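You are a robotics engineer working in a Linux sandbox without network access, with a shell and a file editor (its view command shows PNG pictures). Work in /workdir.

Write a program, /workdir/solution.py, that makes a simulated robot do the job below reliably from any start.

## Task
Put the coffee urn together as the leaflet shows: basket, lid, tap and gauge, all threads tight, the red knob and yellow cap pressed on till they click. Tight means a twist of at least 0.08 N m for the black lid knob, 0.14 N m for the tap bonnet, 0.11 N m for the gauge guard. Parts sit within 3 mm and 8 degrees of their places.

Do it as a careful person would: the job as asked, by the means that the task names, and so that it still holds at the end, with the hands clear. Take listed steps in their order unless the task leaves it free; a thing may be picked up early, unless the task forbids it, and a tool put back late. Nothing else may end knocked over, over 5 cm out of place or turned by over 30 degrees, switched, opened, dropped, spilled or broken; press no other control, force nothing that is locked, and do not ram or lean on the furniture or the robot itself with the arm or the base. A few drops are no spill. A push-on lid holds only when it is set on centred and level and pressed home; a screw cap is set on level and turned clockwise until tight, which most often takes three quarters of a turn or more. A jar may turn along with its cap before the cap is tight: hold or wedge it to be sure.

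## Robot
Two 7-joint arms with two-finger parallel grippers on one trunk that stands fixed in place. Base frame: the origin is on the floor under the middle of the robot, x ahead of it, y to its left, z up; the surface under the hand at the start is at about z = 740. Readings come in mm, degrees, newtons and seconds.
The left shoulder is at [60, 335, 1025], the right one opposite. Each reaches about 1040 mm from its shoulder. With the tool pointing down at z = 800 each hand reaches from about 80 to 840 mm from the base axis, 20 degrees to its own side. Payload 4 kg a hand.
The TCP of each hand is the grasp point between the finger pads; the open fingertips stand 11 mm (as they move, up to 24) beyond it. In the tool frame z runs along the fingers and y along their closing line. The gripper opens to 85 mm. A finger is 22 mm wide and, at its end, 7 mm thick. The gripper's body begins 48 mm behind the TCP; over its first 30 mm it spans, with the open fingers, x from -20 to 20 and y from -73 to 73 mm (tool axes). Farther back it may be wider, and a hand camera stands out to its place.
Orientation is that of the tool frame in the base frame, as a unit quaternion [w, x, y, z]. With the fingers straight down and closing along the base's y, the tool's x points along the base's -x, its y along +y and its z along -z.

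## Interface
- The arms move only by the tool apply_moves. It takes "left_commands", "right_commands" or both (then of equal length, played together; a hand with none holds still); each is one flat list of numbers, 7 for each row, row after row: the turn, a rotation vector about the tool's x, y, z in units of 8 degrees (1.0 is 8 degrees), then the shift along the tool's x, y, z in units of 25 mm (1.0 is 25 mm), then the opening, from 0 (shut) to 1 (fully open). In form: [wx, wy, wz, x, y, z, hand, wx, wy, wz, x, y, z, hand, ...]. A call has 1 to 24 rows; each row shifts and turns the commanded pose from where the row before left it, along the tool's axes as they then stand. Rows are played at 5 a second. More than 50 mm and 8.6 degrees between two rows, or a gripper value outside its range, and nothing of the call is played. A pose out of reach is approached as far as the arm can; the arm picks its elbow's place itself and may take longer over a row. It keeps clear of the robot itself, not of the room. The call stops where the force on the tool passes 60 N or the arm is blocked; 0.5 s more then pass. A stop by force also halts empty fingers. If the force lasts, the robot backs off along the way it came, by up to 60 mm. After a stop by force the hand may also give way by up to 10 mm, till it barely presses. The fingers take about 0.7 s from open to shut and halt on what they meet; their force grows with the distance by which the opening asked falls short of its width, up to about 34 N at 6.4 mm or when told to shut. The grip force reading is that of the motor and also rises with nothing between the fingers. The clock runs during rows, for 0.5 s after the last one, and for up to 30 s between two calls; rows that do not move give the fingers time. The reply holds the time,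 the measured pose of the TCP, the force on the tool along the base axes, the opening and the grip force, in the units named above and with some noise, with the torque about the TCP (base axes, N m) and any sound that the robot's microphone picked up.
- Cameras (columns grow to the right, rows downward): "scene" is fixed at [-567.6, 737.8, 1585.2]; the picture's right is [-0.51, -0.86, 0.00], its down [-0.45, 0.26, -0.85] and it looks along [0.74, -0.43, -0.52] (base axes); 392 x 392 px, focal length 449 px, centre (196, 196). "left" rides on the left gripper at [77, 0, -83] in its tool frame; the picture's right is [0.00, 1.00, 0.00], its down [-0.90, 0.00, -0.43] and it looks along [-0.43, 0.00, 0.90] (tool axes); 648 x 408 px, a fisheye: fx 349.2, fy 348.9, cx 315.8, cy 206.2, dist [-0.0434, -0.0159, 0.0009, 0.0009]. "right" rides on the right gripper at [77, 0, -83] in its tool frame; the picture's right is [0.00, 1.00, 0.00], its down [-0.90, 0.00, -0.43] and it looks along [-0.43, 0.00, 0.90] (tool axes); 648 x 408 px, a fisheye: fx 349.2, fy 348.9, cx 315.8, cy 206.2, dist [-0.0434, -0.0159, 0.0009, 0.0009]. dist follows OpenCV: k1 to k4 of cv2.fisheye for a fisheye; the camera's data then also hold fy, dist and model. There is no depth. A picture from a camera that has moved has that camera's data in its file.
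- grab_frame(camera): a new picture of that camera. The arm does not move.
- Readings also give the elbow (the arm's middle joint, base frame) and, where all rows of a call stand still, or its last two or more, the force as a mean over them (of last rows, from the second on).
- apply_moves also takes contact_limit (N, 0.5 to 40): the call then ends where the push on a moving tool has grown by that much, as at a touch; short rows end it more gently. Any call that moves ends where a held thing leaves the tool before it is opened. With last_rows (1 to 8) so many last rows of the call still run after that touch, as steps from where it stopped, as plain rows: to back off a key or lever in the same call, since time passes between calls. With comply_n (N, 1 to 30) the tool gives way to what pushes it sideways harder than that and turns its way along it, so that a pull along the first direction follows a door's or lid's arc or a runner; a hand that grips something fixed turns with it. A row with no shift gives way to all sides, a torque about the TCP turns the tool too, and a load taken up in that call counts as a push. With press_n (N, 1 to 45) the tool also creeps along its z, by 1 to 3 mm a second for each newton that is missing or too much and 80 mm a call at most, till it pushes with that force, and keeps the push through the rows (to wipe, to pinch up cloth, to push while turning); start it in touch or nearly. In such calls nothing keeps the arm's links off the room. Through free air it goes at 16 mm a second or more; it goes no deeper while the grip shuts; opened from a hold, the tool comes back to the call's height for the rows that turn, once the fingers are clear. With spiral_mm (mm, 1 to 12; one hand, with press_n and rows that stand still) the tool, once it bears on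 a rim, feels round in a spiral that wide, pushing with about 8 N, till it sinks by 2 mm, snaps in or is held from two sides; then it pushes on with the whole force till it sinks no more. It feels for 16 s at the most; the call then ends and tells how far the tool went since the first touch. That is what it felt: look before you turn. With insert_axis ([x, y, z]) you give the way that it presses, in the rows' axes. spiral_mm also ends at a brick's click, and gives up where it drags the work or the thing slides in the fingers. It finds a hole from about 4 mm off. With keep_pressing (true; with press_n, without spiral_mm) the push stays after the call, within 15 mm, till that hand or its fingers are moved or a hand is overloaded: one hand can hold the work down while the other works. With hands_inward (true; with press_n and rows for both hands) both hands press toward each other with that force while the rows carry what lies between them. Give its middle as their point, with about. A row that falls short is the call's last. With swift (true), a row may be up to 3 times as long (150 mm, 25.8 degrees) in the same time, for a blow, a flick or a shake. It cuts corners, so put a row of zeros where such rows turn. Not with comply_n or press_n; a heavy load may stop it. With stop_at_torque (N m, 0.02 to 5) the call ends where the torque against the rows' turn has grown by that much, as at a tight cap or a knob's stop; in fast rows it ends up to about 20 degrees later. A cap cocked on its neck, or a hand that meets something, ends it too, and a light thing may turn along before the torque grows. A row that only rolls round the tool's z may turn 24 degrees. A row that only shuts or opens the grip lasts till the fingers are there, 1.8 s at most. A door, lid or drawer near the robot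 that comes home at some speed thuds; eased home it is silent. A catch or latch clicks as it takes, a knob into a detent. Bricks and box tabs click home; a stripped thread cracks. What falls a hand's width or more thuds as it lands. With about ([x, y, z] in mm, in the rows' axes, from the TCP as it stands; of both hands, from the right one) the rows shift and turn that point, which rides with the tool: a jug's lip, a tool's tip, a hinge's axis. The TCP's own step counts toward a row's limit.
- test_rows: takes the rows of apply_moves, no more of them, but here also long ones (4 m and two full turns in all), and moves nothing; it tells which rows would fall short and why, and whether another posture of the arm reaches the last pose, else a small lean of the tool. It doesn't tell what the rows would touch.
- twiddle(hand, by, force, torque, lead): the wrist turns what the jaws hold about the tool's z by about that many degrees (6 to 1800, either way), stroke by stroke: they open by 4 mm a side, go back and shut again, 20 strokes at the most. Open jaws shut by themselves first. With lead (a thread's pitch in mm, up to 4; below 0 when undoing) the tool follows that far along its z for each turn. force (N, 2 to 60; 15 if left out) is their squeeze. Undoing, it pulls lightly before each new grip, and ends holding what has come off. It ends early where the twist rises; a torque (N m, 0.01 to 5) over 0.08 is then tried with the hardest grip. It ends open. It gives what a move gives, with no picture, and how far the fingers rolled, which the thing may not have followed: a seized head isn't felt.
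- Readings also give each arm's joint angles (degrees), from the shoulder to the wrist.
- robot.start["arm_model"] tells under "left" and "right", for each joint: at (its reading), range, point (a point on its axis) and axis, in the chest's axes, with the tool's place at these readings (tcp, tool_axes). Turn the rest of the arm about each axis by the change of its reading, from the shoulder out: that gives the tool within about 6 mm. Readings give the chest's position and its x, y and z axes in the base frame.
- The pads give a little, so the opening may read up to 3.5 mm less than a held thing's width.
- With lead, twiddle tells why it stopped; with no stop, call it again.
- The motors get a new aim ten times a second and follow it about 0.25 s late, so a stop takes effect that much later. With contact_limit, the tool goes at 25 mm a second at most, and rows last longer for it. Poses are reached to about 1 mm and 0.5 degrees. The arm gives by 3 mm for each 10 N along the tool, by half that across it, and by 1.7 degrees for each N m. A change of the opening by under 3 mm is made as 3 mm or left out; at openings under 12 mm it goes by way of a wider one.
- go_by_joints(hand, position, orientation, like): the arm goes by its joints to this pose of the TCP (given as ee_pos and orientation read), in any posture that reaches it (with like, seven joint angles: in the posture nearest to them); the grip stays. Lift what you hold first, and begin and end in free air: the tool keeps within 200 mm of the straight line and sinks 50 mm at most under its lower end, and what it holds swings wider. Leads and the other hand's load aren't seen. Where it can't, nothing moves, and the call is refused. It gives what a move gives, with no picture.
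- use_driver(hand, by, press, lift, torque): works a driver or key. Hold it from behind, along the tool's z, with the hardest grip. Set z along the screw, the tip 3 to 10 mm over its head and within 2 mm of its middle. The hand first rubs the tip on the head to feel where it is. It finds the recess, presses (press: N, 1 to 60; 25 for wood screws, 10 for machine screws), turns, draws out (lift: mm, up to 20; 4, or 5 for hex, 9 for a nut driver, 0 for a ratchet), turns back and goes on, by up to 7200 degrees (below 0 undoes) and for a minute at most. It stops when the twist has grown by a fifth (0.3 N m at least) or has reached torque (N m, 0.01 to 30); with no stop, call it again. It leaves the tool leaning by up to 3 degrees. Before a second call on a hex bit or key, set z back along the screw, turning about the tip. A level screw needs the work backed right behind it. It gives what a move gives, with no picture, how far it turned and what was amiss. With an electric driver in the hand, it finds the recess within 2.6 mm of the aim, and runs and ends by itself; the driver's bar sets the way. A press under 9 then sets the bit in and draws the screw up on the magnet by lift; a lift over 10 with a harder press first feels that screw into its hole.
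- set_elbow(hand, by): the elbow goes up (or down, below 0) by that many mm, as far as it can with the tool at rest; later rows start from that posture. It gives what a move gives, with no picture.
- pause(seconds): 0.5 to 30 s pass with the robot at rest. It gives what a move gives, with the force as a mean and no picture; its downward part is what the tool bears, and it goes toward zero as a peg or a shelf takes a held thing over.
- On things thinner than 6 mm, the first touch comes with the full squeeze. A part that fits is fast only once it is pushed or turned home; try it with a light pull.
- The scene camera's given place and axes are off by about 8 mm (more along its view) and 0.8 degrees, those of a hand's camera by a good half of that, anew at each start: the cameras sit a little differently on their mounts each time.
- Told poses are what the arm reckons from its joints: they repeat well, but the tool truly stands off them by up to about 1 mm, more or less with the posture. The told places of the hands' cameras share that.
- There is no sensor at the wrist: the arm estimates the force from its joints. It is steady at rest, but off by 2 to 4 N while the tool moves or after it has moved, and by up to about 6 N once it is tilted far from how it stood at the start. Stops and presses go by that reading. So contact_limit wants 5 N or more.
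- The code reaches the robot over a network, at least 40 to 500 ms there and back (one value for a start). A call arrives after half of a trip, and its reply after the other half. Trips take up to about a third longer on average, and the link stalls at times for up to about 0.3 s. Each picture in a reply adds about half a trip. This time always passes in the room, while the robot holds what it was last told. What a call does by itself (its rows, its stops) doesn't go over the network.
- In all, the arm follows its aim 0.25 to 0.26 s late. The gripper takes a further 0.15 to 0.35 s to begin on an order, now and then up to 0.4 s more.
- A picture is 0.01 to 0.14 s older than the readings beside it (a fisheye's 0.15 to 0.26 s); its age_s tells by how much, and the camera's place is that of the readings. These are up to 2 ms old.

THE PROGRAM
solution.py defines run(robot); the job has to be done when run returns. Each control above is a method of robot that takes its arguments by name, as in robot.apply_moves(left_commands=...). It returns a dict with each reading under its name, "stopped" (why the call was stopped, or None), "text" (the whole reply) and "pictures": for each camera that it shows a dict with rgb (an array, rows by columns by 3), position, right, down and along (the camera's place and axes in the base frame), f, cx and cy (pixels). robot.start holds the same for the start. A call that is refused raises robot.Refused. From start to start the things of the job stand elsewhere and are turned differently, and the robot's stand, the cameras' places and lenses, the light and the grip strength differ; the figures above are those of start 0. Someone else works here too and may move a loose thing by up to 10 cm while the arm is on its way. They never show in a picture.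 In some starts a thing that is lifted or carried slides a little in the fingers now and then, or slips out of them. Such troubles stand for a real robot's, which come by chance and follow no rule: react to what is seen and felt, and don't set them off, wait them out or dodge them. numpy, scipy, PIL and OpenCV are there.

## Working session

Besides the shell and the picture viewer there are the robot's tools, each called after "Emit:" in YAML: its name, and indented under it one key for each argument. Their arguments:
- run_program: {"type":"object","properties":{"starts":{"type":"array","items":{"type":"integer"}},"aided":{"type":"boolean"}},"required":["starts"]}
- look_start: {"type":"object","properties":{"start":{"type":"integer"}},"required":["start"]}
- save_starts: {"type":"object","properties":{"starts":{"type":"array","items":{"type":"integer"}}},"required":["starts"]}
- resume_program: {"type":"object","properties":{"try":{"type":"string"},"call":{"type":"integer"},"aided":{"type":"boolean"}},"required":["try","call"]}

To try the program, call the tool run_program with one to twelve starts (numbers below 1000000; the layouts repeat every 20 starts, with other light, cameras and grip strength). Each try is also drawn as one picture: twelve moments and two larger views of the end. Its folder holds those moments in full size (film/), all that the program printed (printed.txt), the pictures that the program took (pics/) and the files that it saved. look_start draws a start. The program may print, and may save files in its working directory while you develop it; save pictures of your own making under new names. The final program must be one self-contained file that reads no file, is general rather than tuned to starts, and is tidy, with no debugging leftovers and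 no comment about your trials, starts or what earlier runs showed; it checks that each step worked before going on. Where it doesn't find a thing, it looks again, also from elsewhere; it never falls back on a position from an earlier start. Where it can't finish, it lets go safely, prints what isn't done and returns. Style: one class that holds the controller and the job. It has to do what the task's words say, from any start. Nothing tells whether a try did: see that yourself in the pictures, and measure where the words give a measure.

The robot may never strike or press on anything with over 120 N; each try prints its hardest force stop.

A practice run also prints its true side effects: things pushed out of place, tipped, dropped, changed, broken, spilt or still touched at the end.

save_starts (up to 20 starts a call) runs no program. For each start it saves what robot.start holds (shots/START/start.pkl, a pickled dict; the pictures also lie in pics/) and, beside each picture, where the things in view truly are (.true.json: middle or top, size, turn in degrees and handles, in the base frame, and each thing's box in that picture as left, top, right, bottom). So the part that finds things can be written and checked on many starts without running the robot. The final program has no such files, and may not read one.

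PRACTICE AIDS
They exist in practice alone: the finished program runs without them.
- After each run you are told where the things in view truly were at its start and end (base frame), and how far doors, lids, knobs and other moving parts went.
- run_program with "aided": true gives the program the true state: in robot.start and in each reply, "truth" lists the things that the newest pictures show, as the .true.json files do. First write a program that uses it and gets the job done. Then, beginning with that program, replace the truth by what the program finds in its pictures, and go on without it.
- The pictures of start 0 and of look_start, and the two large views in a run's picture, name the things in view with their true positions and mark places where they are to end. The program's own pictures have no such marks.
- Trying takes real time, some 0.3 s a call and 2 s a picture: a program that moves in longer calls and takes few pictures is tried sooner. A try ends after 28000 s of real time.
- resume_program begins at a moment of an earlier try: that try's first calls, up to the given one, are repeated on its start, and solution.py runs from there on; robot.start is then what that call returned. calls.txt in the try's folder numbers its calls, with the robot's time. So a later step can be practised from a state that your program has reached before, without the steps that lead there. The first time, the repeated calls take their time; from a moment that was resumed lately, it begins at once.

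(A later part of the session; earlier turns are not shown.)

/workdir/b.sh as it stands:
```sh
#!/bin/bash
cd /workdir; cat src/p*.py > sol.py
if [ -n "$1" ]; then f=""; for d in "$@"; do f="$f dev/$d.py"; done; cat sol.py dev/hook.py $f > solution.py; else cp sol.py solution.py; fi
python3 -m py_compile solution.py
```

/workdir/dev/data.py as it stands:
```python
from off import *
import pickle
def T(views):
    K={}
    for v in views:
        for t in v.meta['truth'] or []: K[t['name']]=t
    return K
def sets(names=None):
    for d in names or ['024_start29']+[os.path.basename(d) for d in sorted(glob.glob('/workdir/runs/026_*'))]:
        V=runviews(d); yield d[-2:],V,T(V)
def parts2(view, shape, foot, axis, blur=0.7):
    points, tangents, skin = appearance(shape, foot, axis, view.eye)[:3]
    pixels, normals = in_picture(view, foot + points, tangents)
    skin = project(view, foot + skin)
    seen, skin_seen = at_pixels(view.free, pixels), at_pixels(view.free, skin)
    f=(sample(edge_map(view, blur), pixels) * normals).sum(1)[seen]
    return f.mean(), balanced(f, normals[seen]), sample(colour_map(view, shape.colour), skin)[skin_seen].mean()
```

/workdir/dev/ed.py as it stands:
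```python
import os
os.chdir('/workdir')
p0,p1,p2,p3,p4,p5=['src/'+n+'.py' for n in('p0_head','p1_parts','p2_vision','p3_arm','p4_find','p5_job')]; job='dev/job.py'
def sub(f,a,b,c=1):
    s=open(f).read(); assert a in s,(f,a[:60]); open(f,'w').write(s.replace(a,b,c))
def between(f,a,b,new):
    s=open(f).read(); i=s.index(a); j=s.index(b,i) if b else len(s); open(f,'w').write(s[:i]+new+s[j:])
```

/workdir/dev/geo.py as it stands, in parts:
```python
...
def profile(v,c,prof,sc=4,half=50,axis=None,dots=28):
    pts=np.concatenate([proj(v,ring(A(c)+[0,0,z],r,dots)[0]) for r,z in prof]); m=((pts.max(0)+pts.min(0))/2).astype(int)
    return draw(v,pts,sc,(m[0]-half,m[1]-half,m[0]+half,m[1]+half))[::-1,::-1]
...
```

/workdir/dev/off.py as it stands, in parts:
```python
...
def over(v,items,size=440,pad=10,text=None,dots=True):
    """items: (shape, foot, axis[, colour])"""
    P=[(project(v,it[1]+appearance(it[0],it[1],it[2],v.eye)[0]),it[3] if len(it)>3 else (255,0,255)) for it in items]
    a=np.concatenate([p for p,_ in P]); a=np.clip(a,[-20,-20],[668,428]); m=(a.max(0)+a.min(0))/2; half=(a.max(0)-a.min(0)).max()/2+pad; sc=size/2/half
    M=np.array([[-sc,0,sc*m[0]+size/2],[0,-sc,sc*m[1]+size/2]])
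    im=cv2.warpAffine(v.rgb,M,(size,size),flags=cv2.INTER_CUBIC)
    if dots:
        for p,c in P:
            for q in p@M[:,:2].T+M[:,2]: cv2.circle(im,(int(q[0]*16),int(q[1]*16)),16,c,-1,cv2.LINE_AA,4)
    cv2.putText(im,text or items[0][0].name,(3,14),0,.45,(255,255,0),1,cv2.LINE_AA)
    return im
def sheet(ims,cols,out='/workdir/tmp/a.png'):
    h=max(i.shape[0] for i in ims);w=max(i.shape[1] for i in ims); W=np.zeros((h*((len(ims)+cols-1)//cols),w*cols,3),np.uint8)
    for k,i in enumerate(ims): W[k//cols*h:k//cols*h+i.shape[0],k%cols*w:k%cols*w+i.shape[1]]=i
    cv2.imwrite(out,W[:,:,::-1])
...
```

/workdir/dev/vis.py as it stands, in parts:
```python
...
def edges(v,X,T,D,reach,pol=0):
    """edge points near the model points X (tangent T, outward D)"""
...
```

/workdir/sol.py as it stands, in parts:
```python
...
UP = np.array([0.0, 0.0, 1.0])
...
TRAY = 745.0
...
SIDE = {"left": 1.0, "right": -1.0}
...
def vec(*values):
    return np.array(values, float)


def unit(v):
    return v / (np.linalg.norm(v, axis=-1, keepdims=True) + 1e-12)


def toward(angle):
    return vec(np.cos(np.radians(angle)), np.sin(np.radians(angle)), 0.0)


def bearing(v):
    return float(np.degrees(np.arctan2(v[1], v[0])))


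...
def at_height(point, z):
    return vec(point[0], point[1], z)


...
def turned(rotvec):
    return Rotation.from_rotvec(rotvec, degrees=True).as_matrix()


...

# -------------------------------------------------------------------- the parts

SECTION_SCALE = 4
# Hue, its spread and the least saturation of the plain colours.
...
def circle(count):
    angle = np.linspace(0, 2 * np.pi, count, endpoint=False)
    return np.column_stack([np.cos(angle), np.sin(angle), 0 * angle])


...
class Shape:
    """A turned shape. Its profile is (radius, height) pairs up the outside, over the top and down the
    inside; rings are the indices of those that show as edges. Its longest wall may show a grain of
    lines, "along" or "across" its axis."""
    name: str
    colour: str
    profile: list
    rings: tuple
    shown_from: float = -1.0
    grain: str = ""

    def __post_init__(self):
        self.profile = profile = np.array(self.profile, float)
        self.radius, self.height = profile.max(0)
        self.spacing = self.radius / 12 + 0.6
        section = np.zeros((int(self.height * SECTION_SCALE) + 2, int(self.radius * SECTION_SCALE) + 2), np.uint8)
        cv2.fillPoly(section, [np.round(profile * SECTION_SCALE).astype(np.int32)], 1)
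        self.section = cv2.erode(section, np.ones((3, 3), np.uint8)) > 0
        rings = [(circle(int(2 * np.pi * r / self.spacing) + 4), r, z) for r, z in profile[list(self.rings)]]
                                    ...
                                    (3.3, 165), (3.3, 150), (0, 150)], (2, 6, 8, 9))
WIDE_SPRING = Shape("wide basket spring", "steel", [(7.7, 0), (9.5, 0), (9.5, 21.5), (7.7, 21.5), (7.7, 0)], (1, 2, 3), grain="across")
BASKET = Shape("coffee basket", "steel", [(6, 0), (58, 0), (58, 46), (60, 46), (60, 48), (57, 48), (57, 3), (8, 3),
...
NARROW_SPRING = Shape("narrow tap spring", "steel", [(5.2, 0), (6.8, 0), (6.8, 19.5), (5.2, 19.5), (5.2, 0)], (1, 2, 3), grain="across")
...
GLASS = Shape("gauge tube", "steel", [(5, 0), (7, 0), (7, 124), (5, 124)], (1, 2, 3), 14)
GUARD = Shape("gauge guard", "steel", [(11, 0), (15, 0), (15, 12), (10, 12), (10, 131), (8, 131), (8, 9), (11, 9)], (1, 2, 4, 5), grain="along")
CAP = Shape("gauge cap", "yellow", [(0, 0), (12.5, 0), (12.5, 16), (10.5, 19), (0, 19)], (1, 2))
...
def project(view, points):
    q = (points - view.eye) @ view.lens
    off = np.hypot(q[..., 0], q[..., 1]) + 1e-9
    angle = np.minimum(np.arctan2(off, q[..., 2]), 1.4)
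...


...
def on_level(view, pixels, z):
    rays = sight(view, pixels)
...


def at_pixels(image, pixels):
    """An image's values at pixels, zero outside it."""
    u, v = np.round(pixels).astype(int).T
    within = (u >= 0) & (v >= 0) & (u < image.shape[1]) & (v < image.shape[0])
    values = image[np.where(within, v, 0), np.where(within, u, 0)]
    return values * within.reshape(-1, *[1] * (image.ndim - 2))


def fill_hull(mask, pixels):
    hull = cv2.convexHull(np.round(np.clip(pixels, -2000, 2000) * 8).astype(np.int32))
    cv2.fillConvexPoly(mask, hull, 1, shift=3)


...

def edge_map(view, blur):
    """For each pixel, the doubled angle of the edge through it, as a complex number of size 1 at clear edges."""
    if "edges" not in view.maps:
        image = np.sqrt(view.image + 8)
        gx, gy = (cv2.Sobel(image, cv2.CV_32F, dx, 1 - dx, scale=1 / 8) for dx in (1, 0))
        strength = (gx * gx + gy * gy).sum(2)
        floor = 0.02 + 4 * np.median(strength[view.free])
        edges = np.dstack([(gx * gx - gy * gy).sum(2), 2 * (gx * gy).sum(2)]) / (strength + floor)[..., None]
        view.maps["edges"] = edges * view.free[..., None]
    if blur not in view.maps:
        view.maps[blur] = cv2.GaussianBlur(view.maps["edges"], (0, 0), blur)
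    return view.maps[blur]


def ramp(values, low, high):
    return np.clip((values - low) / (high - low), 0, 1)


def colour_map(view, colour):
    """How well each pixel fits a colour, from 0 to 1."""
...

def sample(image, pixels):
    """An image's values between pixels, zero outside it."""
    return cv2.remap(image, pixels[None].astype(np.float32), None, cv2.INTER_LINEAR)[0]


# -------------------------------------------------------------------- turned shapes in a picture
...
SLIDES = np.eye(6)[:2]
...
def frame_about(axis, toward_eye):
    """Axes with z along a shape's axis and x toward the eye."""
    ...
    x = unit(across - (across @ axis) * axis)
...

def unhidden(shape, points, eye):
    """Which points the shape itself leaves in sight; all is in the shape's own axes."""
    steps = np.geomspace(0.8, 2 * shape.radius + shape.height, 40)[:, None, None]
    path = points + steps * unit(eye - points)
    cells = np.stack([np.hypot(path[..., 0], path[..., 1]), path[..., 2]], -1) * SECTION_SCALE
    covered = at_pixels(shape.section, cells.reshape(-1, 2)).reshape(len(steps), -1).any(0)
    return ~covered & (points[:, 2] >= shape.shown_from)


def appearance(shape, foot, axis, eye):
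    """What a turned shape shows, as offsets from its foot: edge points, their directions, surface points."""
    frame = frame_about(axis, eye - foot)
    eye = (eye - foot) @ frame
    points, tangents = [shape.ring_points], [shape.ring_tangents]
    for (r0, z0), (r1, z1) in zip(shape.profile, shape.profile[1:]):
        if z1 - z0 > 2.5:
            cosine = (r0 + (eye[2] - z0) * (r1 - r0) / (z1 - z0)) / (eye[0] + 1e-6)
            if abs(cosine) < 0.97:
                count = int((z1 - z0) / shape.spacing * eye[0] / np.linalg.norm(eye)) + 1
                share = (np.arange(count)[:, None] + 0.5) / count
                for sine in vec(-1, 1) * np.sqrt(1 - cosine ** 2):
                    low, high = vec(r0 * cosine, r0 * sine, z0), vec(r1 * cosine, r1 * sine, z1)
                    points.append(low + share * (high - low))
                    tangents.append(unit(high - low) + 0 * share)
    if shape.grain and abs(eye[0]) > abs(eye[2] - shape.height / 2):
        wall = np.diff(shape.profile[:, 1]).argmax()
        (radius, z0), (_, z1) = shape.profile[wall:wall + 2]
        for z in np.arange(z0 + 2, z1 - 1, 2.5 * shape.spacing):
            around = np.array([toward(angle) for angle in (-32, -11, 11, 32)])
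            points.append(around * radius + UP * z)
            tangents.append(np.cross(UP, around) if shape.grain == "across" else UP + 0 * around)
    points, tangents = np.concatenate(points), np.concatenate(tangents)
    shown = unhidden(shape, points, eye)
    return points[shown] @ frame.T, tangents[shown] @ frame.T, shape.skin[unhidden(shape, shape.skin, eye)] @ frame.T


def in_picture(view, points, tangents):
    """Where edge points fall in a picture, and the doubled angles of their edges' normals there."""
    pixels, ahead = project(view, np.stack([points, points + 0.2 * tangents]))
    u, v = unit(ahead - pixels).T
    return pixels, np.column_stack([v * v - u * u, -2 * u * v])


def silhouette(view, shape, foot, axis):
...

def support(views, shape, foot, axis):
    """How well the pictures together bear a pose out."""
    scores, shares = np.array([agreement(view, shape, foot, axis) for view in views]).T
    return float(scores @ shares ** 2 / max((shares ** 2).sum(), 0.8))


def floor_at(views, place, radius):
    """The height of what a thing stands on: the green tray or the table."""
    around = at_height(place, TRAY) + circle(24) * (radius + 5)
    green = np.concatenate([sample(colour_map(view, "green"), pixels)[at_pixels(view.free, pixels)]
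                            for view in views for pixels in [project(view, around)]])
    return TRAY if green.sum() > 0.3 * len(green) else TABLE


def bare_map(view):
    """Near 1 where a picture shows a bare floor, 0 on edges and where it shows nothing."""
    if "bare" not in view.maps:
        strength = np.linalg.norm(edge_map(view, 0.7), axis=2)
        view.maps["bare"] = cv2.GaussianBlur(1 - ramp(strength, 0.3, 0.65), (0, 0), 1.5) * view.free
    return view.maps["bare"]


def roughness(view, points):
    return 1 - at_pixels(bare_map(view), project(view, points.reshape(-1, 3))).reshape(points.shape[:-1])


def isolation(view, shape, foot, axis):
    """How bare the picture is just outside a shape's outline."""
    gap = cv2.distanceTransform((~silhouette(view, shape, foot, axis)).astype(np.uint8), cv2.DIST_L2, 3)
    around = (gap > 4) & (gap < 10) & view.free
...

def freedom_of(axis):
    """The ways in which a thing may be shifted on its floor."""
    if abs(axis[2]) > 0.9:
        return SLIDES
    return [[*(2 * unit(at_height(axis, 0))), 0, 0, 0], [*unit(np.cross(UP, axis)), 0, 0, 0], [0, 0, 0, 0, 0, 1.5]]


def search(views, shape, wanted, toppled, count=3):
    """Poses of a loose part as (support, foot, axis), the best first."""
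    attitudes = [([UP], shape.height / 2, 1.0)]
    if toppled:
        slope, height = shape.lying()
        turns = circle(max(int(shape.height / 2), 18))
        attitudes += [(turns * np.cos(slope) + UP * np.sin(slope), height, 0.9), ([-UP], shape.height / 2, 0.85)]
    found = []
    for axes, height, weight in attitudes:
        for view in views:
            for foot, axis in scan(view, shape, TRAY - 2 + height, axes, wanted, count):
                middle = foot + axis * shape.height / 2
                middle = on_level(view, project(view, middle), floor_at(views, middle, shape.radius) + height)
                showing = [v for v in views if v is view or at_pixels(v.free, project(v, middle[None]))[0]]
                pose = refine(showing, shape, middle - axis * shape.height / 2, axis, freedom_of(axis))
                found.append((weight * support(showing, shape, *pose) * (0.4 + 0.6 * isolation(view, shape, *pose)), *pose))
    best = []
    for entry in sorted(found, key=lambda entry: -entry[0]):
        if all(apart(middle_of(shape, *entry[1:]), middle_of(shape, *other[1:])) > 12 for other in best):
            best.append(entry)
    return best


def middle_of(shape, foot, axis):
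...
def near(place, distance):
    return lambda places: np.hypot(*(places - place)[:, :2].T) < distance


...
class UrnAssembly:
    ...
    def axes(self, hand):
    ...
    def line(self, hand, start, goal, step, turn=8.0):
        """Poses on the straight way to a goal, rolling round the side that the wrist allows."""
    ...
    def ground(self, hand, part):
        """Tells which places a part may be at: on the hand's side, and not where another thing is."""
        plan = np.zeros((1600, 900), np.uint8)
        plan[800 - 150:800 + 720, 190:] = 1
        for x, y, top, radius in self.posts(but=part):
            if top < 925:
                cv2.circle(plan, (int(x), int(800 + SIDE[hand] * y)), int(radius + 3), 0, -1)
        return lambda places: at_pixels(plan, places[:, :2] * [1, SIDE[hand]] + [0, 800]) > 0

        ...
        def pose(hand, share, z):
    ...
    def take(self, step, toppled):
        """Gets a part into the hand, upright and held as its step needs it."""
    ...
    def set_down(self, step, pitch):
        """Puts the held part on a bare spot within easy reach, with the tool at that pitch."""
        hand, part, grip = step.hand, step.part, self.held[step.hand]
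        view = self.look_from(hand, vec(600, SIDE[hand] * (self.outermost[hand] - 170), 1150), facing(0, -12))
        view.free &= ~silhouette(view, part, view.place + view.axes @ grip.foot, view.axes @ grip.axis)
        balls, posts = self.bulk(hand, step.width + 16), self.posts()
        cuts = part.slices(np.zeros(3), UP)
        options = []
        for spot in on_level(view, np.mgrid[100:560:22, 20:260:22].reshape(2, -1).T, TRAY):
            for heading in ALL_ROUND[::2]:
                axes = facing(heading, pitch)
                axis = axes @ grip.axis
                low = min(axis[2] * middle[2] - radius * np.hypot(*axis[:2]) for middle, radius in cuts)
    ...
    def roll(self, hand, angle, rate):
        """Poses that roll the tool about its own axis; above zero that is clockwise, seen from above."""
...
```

View /workdir/tmp/a.png

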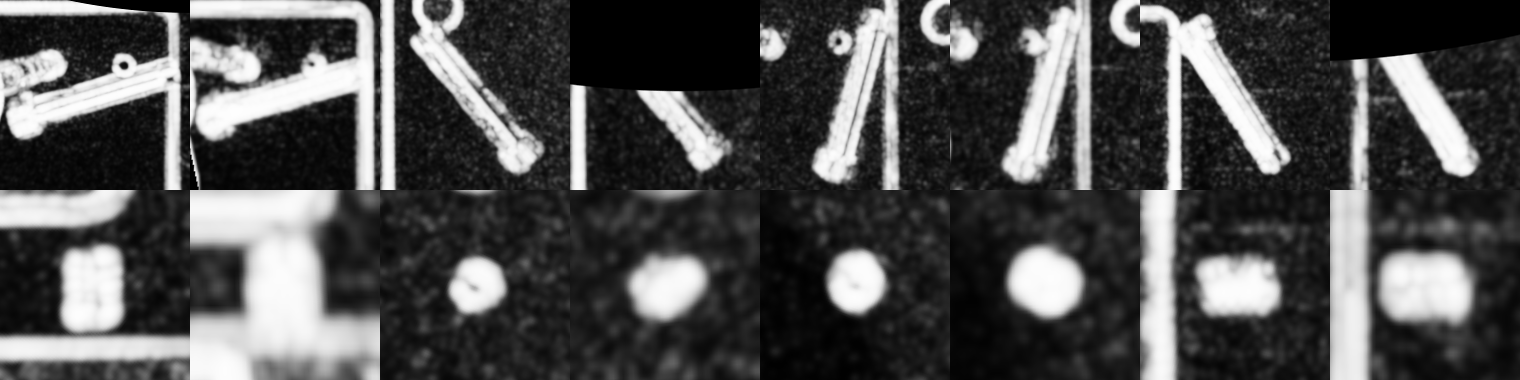

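```bash
cd /workdir && PYTHONPATH=dev python3 - <<'E'
from ed import *
sub(p1,''' Its longest wall may show a grain of
    lines, "along" or "across" its axis."""''','"""')
sub(p1,'    grain: str = ""\n','')
sub(p1,', grain="across"','',2); sub(p1,', grain="along"','')
between(p2,'    if shape.grain and','    points, tangents = np.concatenate(points)','')
between(p2,'def edge_map','def ramp','''def edge_map(view):
    """For each pixel, the doubled angle of the edge through it, as a vector of length 1 at clear edges."""
    image = np.sqrt(view.image + 8)
    gx, gy = (cv2.Sobel(image, cv2.CV_32F, dx, 1 - dx, scale=1 / 8) for dx in (1, 0))
    strength = (gx * gx + gy * gy).sum(2)
    floor = 0.02 + 4 * np.median(strength[view.free])
    return np.dstack([(gx * gx - gy * gy).sum(2), 2 * (gx * gy).sum(2)]) / (strength + floor)[..., None]


def detail_map(view):
    """For each pixel, a vector of length 1 where there is fine detail, and of length 0 on a bare floor."""
    image = np.sqrt(view.image + 8)
    fine = cv2.GaussianBlur(((image - cv2.GaussianBlur(image, (0, 0), 1.2)) ** 2).sum(2), (0, 0), 1.2) ** 1.5
    return np.dstack([fine / (fine + (0.012 + 5 * np.median(fine[view.free]) ** (2 / 3)) ** 1.5), 0 * fine])


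def blurred(view, kind, blur):
    """One of those two maps, blurred, and blank where the picture shows the hand."""
    if kind not in view.maps:
        view.maps[kind] = (kind(view) * view.free[..., None]).astype(np.float32)
    if (kind, blur) not in view.maps:
        view.maps[kind, blur] = cv2.GaussianBlur(view.maps[kind], (0, 0), blur)
    return view.maps[kind, blur]


''')
between(p2,'def in_picture','def support','''def outline(view, shape, foot, axis):
    """The pixels round a shape's outline, in turn."""
    round_about = circle(30) @ frame_about(axis, view.eye - foot).T
    rings = project(view, foot + shape.profile[:, :1, None] * round_about + shape.profile[:, 1:, None] * axis)
    corner = rings.min((0, 1)) - 1
    rings = 2 * (rings - corner)
    mask = np.zeros(rings.max((0, 1)).astype(int)[::-1] + 3, np.uint8)
    for low, high in zip(rings, rings[1:]):
        fill_hull(mask, np.concatenate([low, high]))
    return max(cv2.findContours(mask, cv2.RETR_EXTERNAL, cv2.CHAIN_APPROX_NONE)[0], key=len)[:, 0] / 2 + corner


def hide(view, shape, foot, axis):
    """Leaves out of a view what a shape covers."""
    mask = cv2.fillPoly(np.zeros(view.free.shape, np.uint8), [np.round(outline(view, shape, foot, axis)).astype(np.int32)], 1)
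    view.free = view.free & (cv2.dilate(mask, np.ones((5, 5), np.uint8)) == 0)
    view.maps = {}


def doubled(normals):
    u, v = normals.T
    return np.column_stack([u * u - v * v, 2 * u * v])


def edge_cue(view, shape, foot, axis):
    """A shape's edges as a cue: a map, layers of points (from the foot) at which it is read, the weights
    with which the layers add up, and the direction of the edge at each point."""
    points, tangents = edges_of(shape, foot, axis, view.eye)
    here, ahead = project(view, foot + np.stack([points, points + 0.2 * tangents]))
    normals = -doubled(unit(ahead - here))
    return edge_map, points[None], normals[None], normals


def outline_cue(view, shape, foot, axis):
    """Detail just inside a shape's outline and none just outside, as a cue."""
    pixels = outline(view, shape, foot, axis)
    normals = unit(np.roll(pixels, -4, 0) - np.roll(pixels, 4, 0))[::3, ::-1] * [-1, 1]
    layers = pixels[::3] + vec(-0.5, 4.5)[:, None, None] * normals
    points = on_level(view, layers, middle_of(shape, foot, axis)[2]) - foot
    return detail_map, points, np.multiply.outer([1, -1], np.tile([1, 0], (len(normals), 1))), doubled(normals)


def cue_for(axis):
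    """Edges place a standing shape best; a lying one shows too many lines of its own."""
    return edge_cue if abs(axis[2]) > 0.9 else outline_cue


def balanced(fits, normals):
    """The mean fit of a cue's points, with half the weight on those whose direction fits worst."""
    main = unit(normals.sum(0))
    kinds = np.maximum(normals @ np.array([main, -main, [-main[1], main[0]], [main[1], -main[0]]]).T + 0.1, 0)
    return (fits.mean(-1) + (fits @ (kinds / (kinds.sum(0) + 1e-6))).min(-1)) / 2


def agreement(view, shape, foot, axis, blur=0.7, cue=edge_cue):
    """How well a picture bears a pose out (up to 1), and the share of the cue that it could show."""
    kind, points, weights, normals = cue(view, shape, foot, axis)
    pixels, skin = project(view, foot + points), project(view, foot + skin_of(shape, foot, axis, view.eye))
    seen, skin_seen = at_pixels(view.free, pixels).all(0), at_pixels(view.free, skin)
    if seen.sum() < 8 or not skin_seen.any():
        return 0.0, 0.0
    fit = balanced((sample(blurred(view, kind, blur), pixels) * weights).sum((0, 2))[seen], normals[seen])
    return float(fit * sample(colour_map(view, shape.colour), skin)[skin_seen].mean()), float(seen.mean())


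def refine(views, shape, foot, axis, freedom, blurs=(2.0, 0.7)):
    """Moves a pose, by the rows of freedom (a shift and a turn about the middle), to where it fits best."""
    freedom = np.array(freedom, float)
    for blur in blurs:
        half = axis * shape.height / 2
        cues = [(view, *cue_for(axis)(view, shape, foot, axis)) for view in views]

        def misfit(amounts):
            change = amounts @ freedom
            turn = turned(change[3:]).T
            total = 0.0
            for view, kind, points, weights, normals in cues:
                pixels = project(view, foot + half + change[:3] + (points - half) @ turn)
                total -= (sample(blurred(view, kind, blur), pixels) * weights).sum() / len(normals)
            return total

        simplex = np.vstack([np.zeros(len(freedom)), np.eye(len(freedom)) * blur])
        change = minimize(misfit, simplex[0], method="Nelder-Mead",
                          options={"initial_simplex": simplex, "xatol": 0.04 * blur, "fatol": 1.0}).x @ freedom
        axis = turned(change[3:]) @ axis
        foot = foot + half + change[:3] - axis * shape.height / 2
    return foot, axis


def scan(view, shape, level, axes, wanted, count):
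    """The likeliest poses of a shape whose middle is on a level, with one of the axes, where wanted(places)."""
    scale = view.focal[0] / max(view.eye[2] - level, 60.0)
    stride = int(np.clip(round(scale * shape.radius / 9), 1 if len(axes) == 1 else 2, 4))
    pad, tile, cue = 200, 54 if len(axes) == 1 else 108, cue_for(axes[0])
    image = blurred(view, edge_map if cue is edge_cue else detail_map, max(0.7 * stride, 1.0))
    image, colours = np.pad(image.view(np.complex64)[..., 0], pad), np.pad(colour_map(view, shape.colour), pad)
    found = []
    for top, left in np.ndindex(-(-view.free.shape[0] // tile), -(-view.free.shape[1] // tile)):
        grid = np.mgrid[left * tile:(left + 1) * tile:stride, top * tile:(top + 1) * tile:stride].T
        places = on_level(view, grid, level)
        keep = wanted(places) & at_pixels(view.free, grid)
        if not keep.any():
            continue
        rows, columns = np.nonzero(keep)
        row, column = int(rows.mean()), int(columns.mean())

        def values(source, offsets):
            """A map at offsets from each kept place, reckoned along one row and one column of the tile."""
            across, down = (project(view, line[:, None] + offsets) for line in (places[row], places[:, column]))
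            across, down = (np.round(p).astype(int) @ [1, source.shape[1]] for p in (across + pad, down - down[row]))
            return source.take(across[columns] + down[rows], mode="clip")

        best = []
        for axis in axes:
            half = axis * shape.height / 2
            foot = places[row, column] - half
            _, points, weights, normals = cue(view, shape, foot, axis)
            pick = np.linspace(0, len(normals) - 1, 70).astype(int)
            fits = sum((values(image, layer[pick] - half) * (weight[pick] @ [1, -1j]).astype(np.complex64)).real
                       for layer, weight in zip(points, weights))
            skin = skin_of(shape, foot, axis, view.eye)
            score = balanced(fits, normals[pick]) * values(colours, skin[::len(skin) // 16 + 1] - half).mean(1)
            best.append((score.max(), places[keep][score.argmax()] - half, axis))
        found += sorted(best, key=lambda entry: -entry[0])[:2]
    return [entry[1:] for entry in sorted(found, key=lambda entry: -entry[0])[:count]]


''')
between(p2,'def support','def floor_at','''def support(views, shape, foot, axis):
    """How well the pictures together bear out that a loose part has a pose."""
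    scores, shares = np.array([agreement(view, shape, foot, axis, cue=cue)
                               for view in views for cue in (edge_cue, outline_cue)]).T
    return float(scores @ shares ** 2 / max((shares ** 2).sum(), 1.6))


''')
between(p2,'def bare_map','def freedom_of','''def roughness(view, points):
    """How much detail shows at points: near 0 on a bare floor, 1 where they are not in the picture."""
    pixels = project(view, points)
    return np.where(at_pixels(view.free, pixels), ramp(at_pixels(blurred(view, detail_map, 0.7), pixels)[..., 0], 0.2, 0.9), 1)


''')
sub(p2," * (0.4 + 0.6 * isolation(view, shape, *pose))","")
sub(p2,'''def appearance(shape, foot, axis, eye):
    """What a turned shape shows, as offsets from its foot: edge points, their directions, surface points."""''','''def skin_of(shape, foot, axis, eye):
    """Points of a turned shape's surface that are in sight, as offsets from its foot."""
    frame = frame_about(axis, eye - foot)
    return shape.skin[unhidden(shape, shape.skin, (eye - foot) @ frame)] @ frame.T


def edges_of(shape, foot, axis, eye):
    """Points on the edges that a turned shape shows, as offsets from its foot, and their directions."""''')
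sub(p2,", shape.skin[unhidden(shape, shape.skin, eye)] @ frame.T","")
between(p2,'def at_pixels','def fill_hull','''def at_pixels(image, pixels):
    """An image's values at pixels, zero outside it."""
    u, v = np.moveaxis(np.round(pixels).astype(int), -1, 0)
    within = (u >= 0) & (v >= 0) & (u < image.shape[1]) & (v < image.shape[0])
    values = image[np.where(within, v, 0), np.where(within, u, 0)]
    return values * within.reshape(within.shape + (1,) * (image.ndim - 2))


''')
between(p2,'def sample','\n\n# ------','''def sample(image, pixels):
    """An image's values between pixels, zero outside it."""
    values = cv2.remap(image, pixels.reshape(1, -1, 2).astype(np.float32), None, cv2.INTER_LINEAR)
    return values.reshape(pixels.shape[:-1] + image.shape[2:])
''')
sub(p2,"at_pixels(shape.section, cells.reshape(-1, 2)).reshape(len(steps), -1).any(0)","at_pixels(shape.section, cells).any(0)")
sub(p2,"np.hypot(*(places - place)[:, :2].T) < distance","np.linalg.norm((places - place)[..., :2], axis=-1) < distance")
sub(p4,"places[:, :2] * [1, SIDE[hand]]","places[..., :2] * [1, SIDE[hand]]")
sub(p5,"view.free &= ~silhouette(view, part, view.place + view.axes @ grip.foot, view.axes @ grip.axis)","hide(view, part, view.place + view.axes @ grip.foot, view.axes @ grip.axis)",2)
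sub('dev/off.py','appearance(it[0],it[1],it[2],v.eye)','edges_of(it[0],it[1],it[2],v.eye)')
E
./b.sh; cd dev; cat > t8.py <<'E'
from data import *
ims=[]
for s,V,K in sets():
  for p in (GUARD,NARROW_SPRING):
    if p.name not in K: continue
    t=K[p.name]; c=vec(*t['centre']); v=[v for v in V if 'close_'+p.name.replace(' ','_') in v.path][0]
    if t['tilt']<5 and p is GUARD: continue
    t0=time.time(); r=search([v],p,near(c,30),True,5); sc,f,ax=r[0]
    print(s,p.name[:6],t['tilt'],'%.2f'%sc,(middle_of(p,f,ax)-c).round(1),'%.1f'%bearing(ax),'%.2f'%ax[2],'e %.2f o %.2f'%tuple(agreement(v,p,f,ax,cue=q)[0] for q in (edge_cue,outline_cue)),'%.1fs'%(time.time()-t0),end=' ')
    m=middle_of(p,f,ax)
    if t['tilt']>5:
        b=ax*[-1,-1,1]; g=refine([v],p,m-b*p.height/2,b,freedom_of(b)); print('flip %.2f'%support([v],p,*g),end=' ')
        g=refine([v],p,at_height(m,743),UP,SLIDES); print('up %.2f'%support([v],p,*g)); ims.append(over(v,[(p,f,ax)],size=380,pad=8))
    else: print('lying %.2f'%max(support([v],p,*refine([v],p,at_height(m,750)-toward(a)*10,toward(a),freedom_of(toward(a)))) for a in range(0,180,30)))
sheet(ims,4)
E
python3 t8.py
```

```text
29 gauge  90 0.21 [ 2.3 -1.9 -2.2] -73.4 -0.04 e 0.15 o 0.31 0.7s flip 0.15 up -0.03
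29 narrow 0 0.72 [ 1.  -0.2 -0.2] 0.0 1.00 e 0.61 o 0.84 0.3s lying 0.32
20 gauge  92 0.32 [0.  1.4 0.8] 40.2 -0.04 e 0.19 o 0.52 0.4s flip 0.27 up -0.06
20 narrow 0 0.46 [-0.4  1.3 -0.2] 0.0 1.00 e 0.45 o 0.47 0.3s lying 0.13
22 gauge  92 0.23 [ 1.7 -0.2  0.8] -15.5 -0.04 e 0.12 o 0.39 0.4s flip 0.11 up -0.01
22 narrow 0 0.62 [-0.2  0.6 -0.2] 0.0 1.00 e 0.62 o 0.62 0.3s lying 0.15
24 gauge  92 0.27 [ 0.2 -0.3 -0.2] 160.0 -0.04 e 0.10 o 0.51 0.4s flip 0.28 up 0.00
24 narrow 0 0.66 [ 0.5  0.5 -0.2] 0.0 1.00 e 0.56 o 0.77 0.3s lying 0.28
26 gauge  92 0.32 [-0.9  1.9 -0.2] -147.5 -0.04 e 0.17 o 0.53 0.4s flip 0.35 up -0.00
26 narrow 90 0.52 [-0.6  0.9  0.8] -179.0 0.00 e 0.36 o 0.79 0.3s flip 0.57 up 0.30
30 narrow 0 0.64 [-0.1  0.1 -0.2] 0.0 1.00 e 0.51 o 0.77 0.3s lying 0.26
34 narrow 0 0.71 [ 1.5 -0.1 -0.2] 0.0 1.00 e 0.57 o 0.84 0.3s lying 0.30
35 narrow 90 0.43 [-0.2 -1.3  0.8] 91.5 0.00 e 0.22 o 0.74 0.3s flip 0.42 up 0.32
36 narrow 0 0.50 [-0.3  0.3 -0.2] 0.0 1.00 e 0.67 o 0.33 0.3s lying 0.14
```

View /workdir/tmp/a.png

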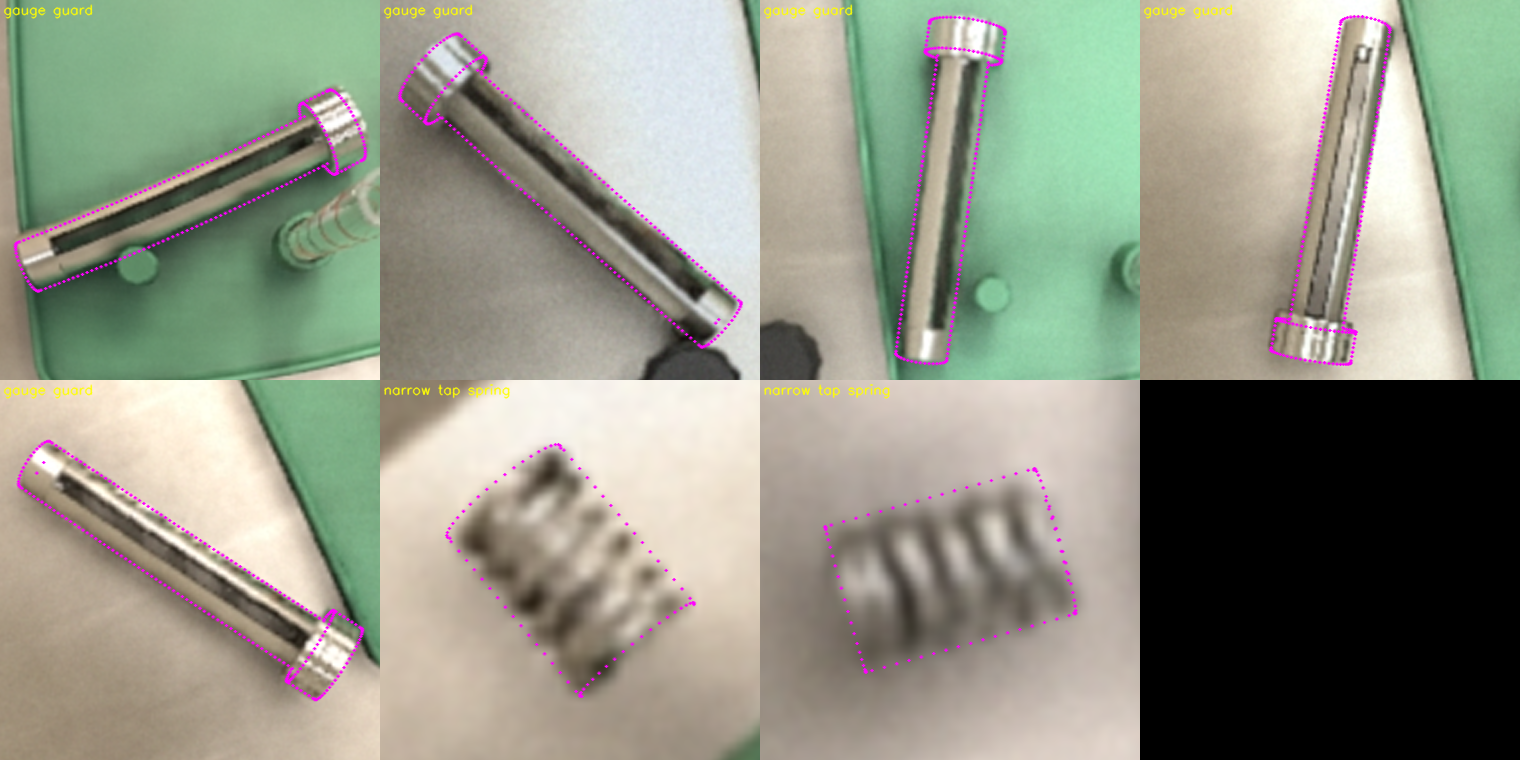

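```bash
cd /workdir/dev; cat > t8.py <<'E'
from data import *
ims=[]
for s,V,K in sets():
    p=GUARD; t=K[p.name]; c=vec(*t['centre']); v=[v for v in V if 'close_gauge_guard' in v.path][0]
    if t['tilt']<5: continue
    sc,f,ax=search([v],p,near(c,30),True,5)[0]; f=f+UP*(c[2]-middle_of(p,f,ax)[2])*0; k=5
    side=frame_about(ax,v.eye-f)[:,1]; A,B=np.meshgrid(np.arange(-10,141,1/k),np.arange(-21,21,1/k))
    px=project(v,f+A[...,None]*ax+B[...,None]*side).astype(np.float32)
    for src in (v.rgb,np.dstack([(blurred(v,detail_map,.7)[...,0]*255).astype(np.uint8)]*3)):
        im=cv2.remap(src,px,None,cv2.INTER_CUBIC)
        for z in (0,15,120,131):
            for r in(-15,-10,10,15): cv2.circle(im,(int((z+10)*k),int((r+21)*k)),1,(255,0,0),-1)
        ims.append(im)
sheet(ims,2)
E
python3 t8.py
```

```text
(no output)
```

View /workdir/tmp/a.png

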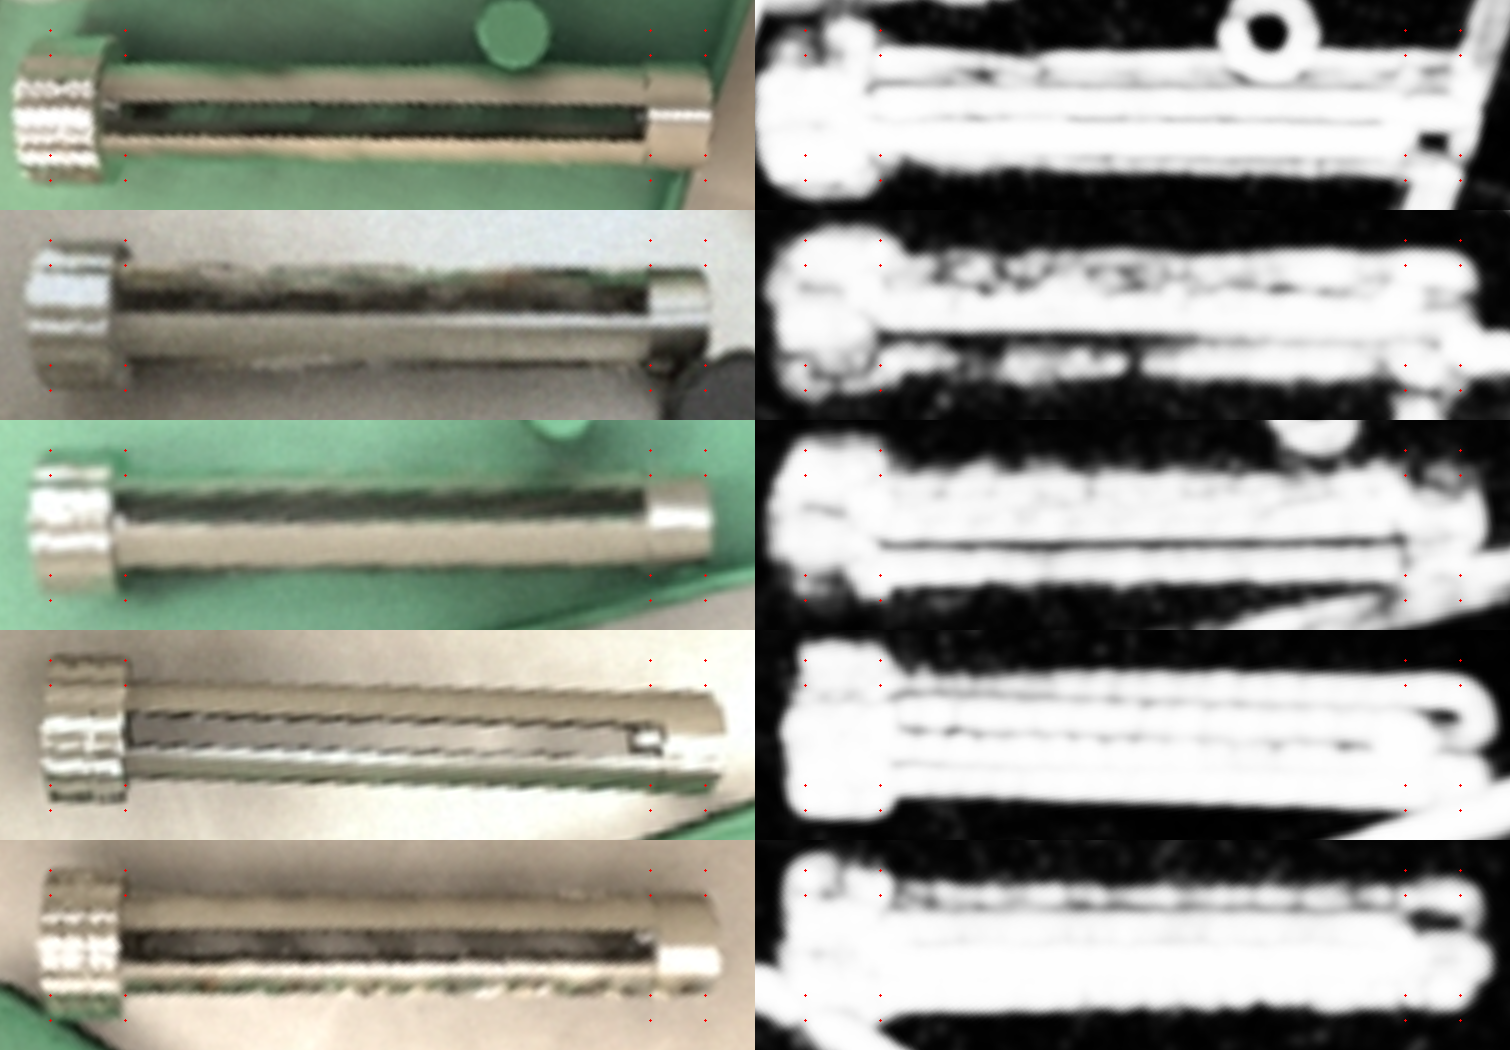

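```bash
cd /workdir && PYTHONPATH=dev python3 - <<'E'
from ed import *
sub(p1,'[(11, 0), (15, 0), (15, 12), (10, 12), (10, 131), (8, 131), (8, 9), (11, 9)], (1, 2, 4, 5))','[(11, 0), (14.6, 0), (14.6, 15.5), (9.8, 15.5), (10.2, 131), (8, 131), (8, 9), (11, 9)],\n              (1, 2, 4, 5))')
sub(p2,'vec(-0.5, 4.5)','vec(0.5, 6.0)')
sub(p2,'''    for axes, height, weight in attitudes:
        for view in views:
            for foot, axis in scan(view, shape, TRAY - 2 + height, axes, wanted, count):
''','''    for axes, height, weight in attitudes:
        for view in views:
            poses = scan(view, shape, TRAY - 2 + height, axes, wanted, count)
            if len(axes) > 1:
                poses += [(foot + axis * shape.height * [1, 1, 0], axis * [-1, -1, 1]) for foot, axis in poses[:2]]
            for foot, axis in poses:
''')
sub(p2,'height, 0.9), ([-UP], shape.height / 2, 0.85)]','height, 1.0), ([-UP], shape.height / 2, 0.85)]')
E
./b.sh; cd dev; cat > t8.py <<'E'
from data import *
ims=[]
for s,V,K in sets():
  for p in (GUARD,NARROW_SPRING):
    if p.name not in K: continue
    t=K[p.name]; c=vec(*t['centre']); v=[v for v in V if 'close_'+p.name.replace(' ','_') in v.path][0]
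    t0=time.time(); r=search([v],p,near(c,30),True,5); sc,f,ax=r[0]
    print(s,p.name[:6],t['tilt'],'%.2f'%sc,(middle_of(p,f,ax)-c).round(1),'%.1f'%bearing(ax),'%.2f'%ax[2],'e %.2f o %.2f'%tuple(agreement(v,p,f,ax,cue=q)[0] for q in (edge_cue,outline_cue)),end=' ')
    m=middle_of(p,f,ax)
    if t['tilt']>5:
        b=ax*[-1,-1,1]; g=refine([v],p,m-b*p.height/2,b,freedom_of(b)); print('flip %.2f'%support([v],p,*g),'e %.2f o %.2f'%tuple(agreement(v,p,*g,cue=q)[0] for q in (edge_cue,outline_cue)),end=' ')
        g=refine([v],p,at_height(m,743),UP,SLIDES); print('up %.2f'%support([v],p,*g)); ims.append(over(v,[(p,f,ax)],size=380,pad=8))
    elif p is GUARD: print('down %.2f'%support([v],p,*refine([v],p,f+131*UP,-UP,SLIDES)))
    else: print('lying %.2f'%max(support([v],p,*refine([v],p,at_height(m,750)-toward(a)*10,toward(a),freedom_of(toward(a)))) for a in range(0,180,30)))
sheet(ims,4)
E
python3 t8.py
```

```text
29 gauge  90 0.35 [ 1.3  0.1 -2.2] -73.5 -0.03 e 0.25 o 0.45 flip 0.14 e 0.02 o 0.27 up -0.03
29 narrow 0 0.73 [ 1.  -0.2 -0.2] 0.0 1.00 e 0.61 o 0.85 lying 0.26
20 gauge  92 0.48 [-0.1  1.2  0.8] 39.8 -0.03 e 0.31 o 0.66 flip 0.31 e 0.09 o 0.52 up -0.04
20 narrow 0 0.42 [-0.4  1.3 -0.2] 0.0 1.00 e 0.45 o 0.38 lying 0.16
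22 gauge  92 0.26 [1.  0.  0.8] -15.5 -0.03 e 0.19 o 0.34 flip 0.15 e 0.02 o 0.28 up -0.02
22 narrow 0 0.66 [-0.2  0.6 -0.2] 0.0 1.00 e 0.62 o 0.69 lying 0.15
24 gauge  92 0.60 [ 0.1  0.1 -0.2] 159.1 -0.03 e 0.46 o 0.75 flip 0.31 e 0.09 o 0.53 up -0.03
24 narrow 0 0.64 [ 0.5  0.5 -0.2] 0.0 1.00 e 0.56 o 0.73 lying 0.21
26 gauge  92 0.52 [-0.5  2.3 -0.2] -147.3 -0.03 e 0.40 o 0.65 flip 0.34 e 0.16 o 0.52 up -0.00
26 narrow 90 0.59 [-0.   0.8  0.8] -179.0 0.00 e 0.39 o 0.79 flip 0.58 e 0.38 o 0.79 up 0.26
30 gauge  0 0.58 [-0.3 -0.2  0.5] 0.0 1.00 e 0.65 o 0.52 down 0.08
30 narrow 0 0.58 [-0.1  0.1 -0.2] 0.0 1.00 e 0.51 o 0.66 lying 0.24
34 gauge  0 0.57 [ 1.1 -0.7  0.5] 0.0 1.00 e 0.53 o 0.61 down 0.22
34 narrow 0 0.71 [ 1.5 -0.1 -0.2] 0.0 1.00 e 0.57 o 0.85 lying 0.26
35 gauge  0 0.57 [ 0.  -0.9  0.5] 0.0 1.00 e 0.67 o 0.47 down 0.16
35 narrow 90 0.45 [-0.3 -1.1  0.8] 90.1 0.00 e 0.18 o 0.72 flip 0.39 e 0.07 o 0.71 up 0.34
36 gauge  0 0.61 [-0.9  0.3  0.5] 0.0 1.00 e 0.60 o 0.61 down 0.09
36 narrow 0 0.54 [-0.3  0.3 -0.2] 0.0 1.00 e 0.67 o 0.42 lying 0.18
```

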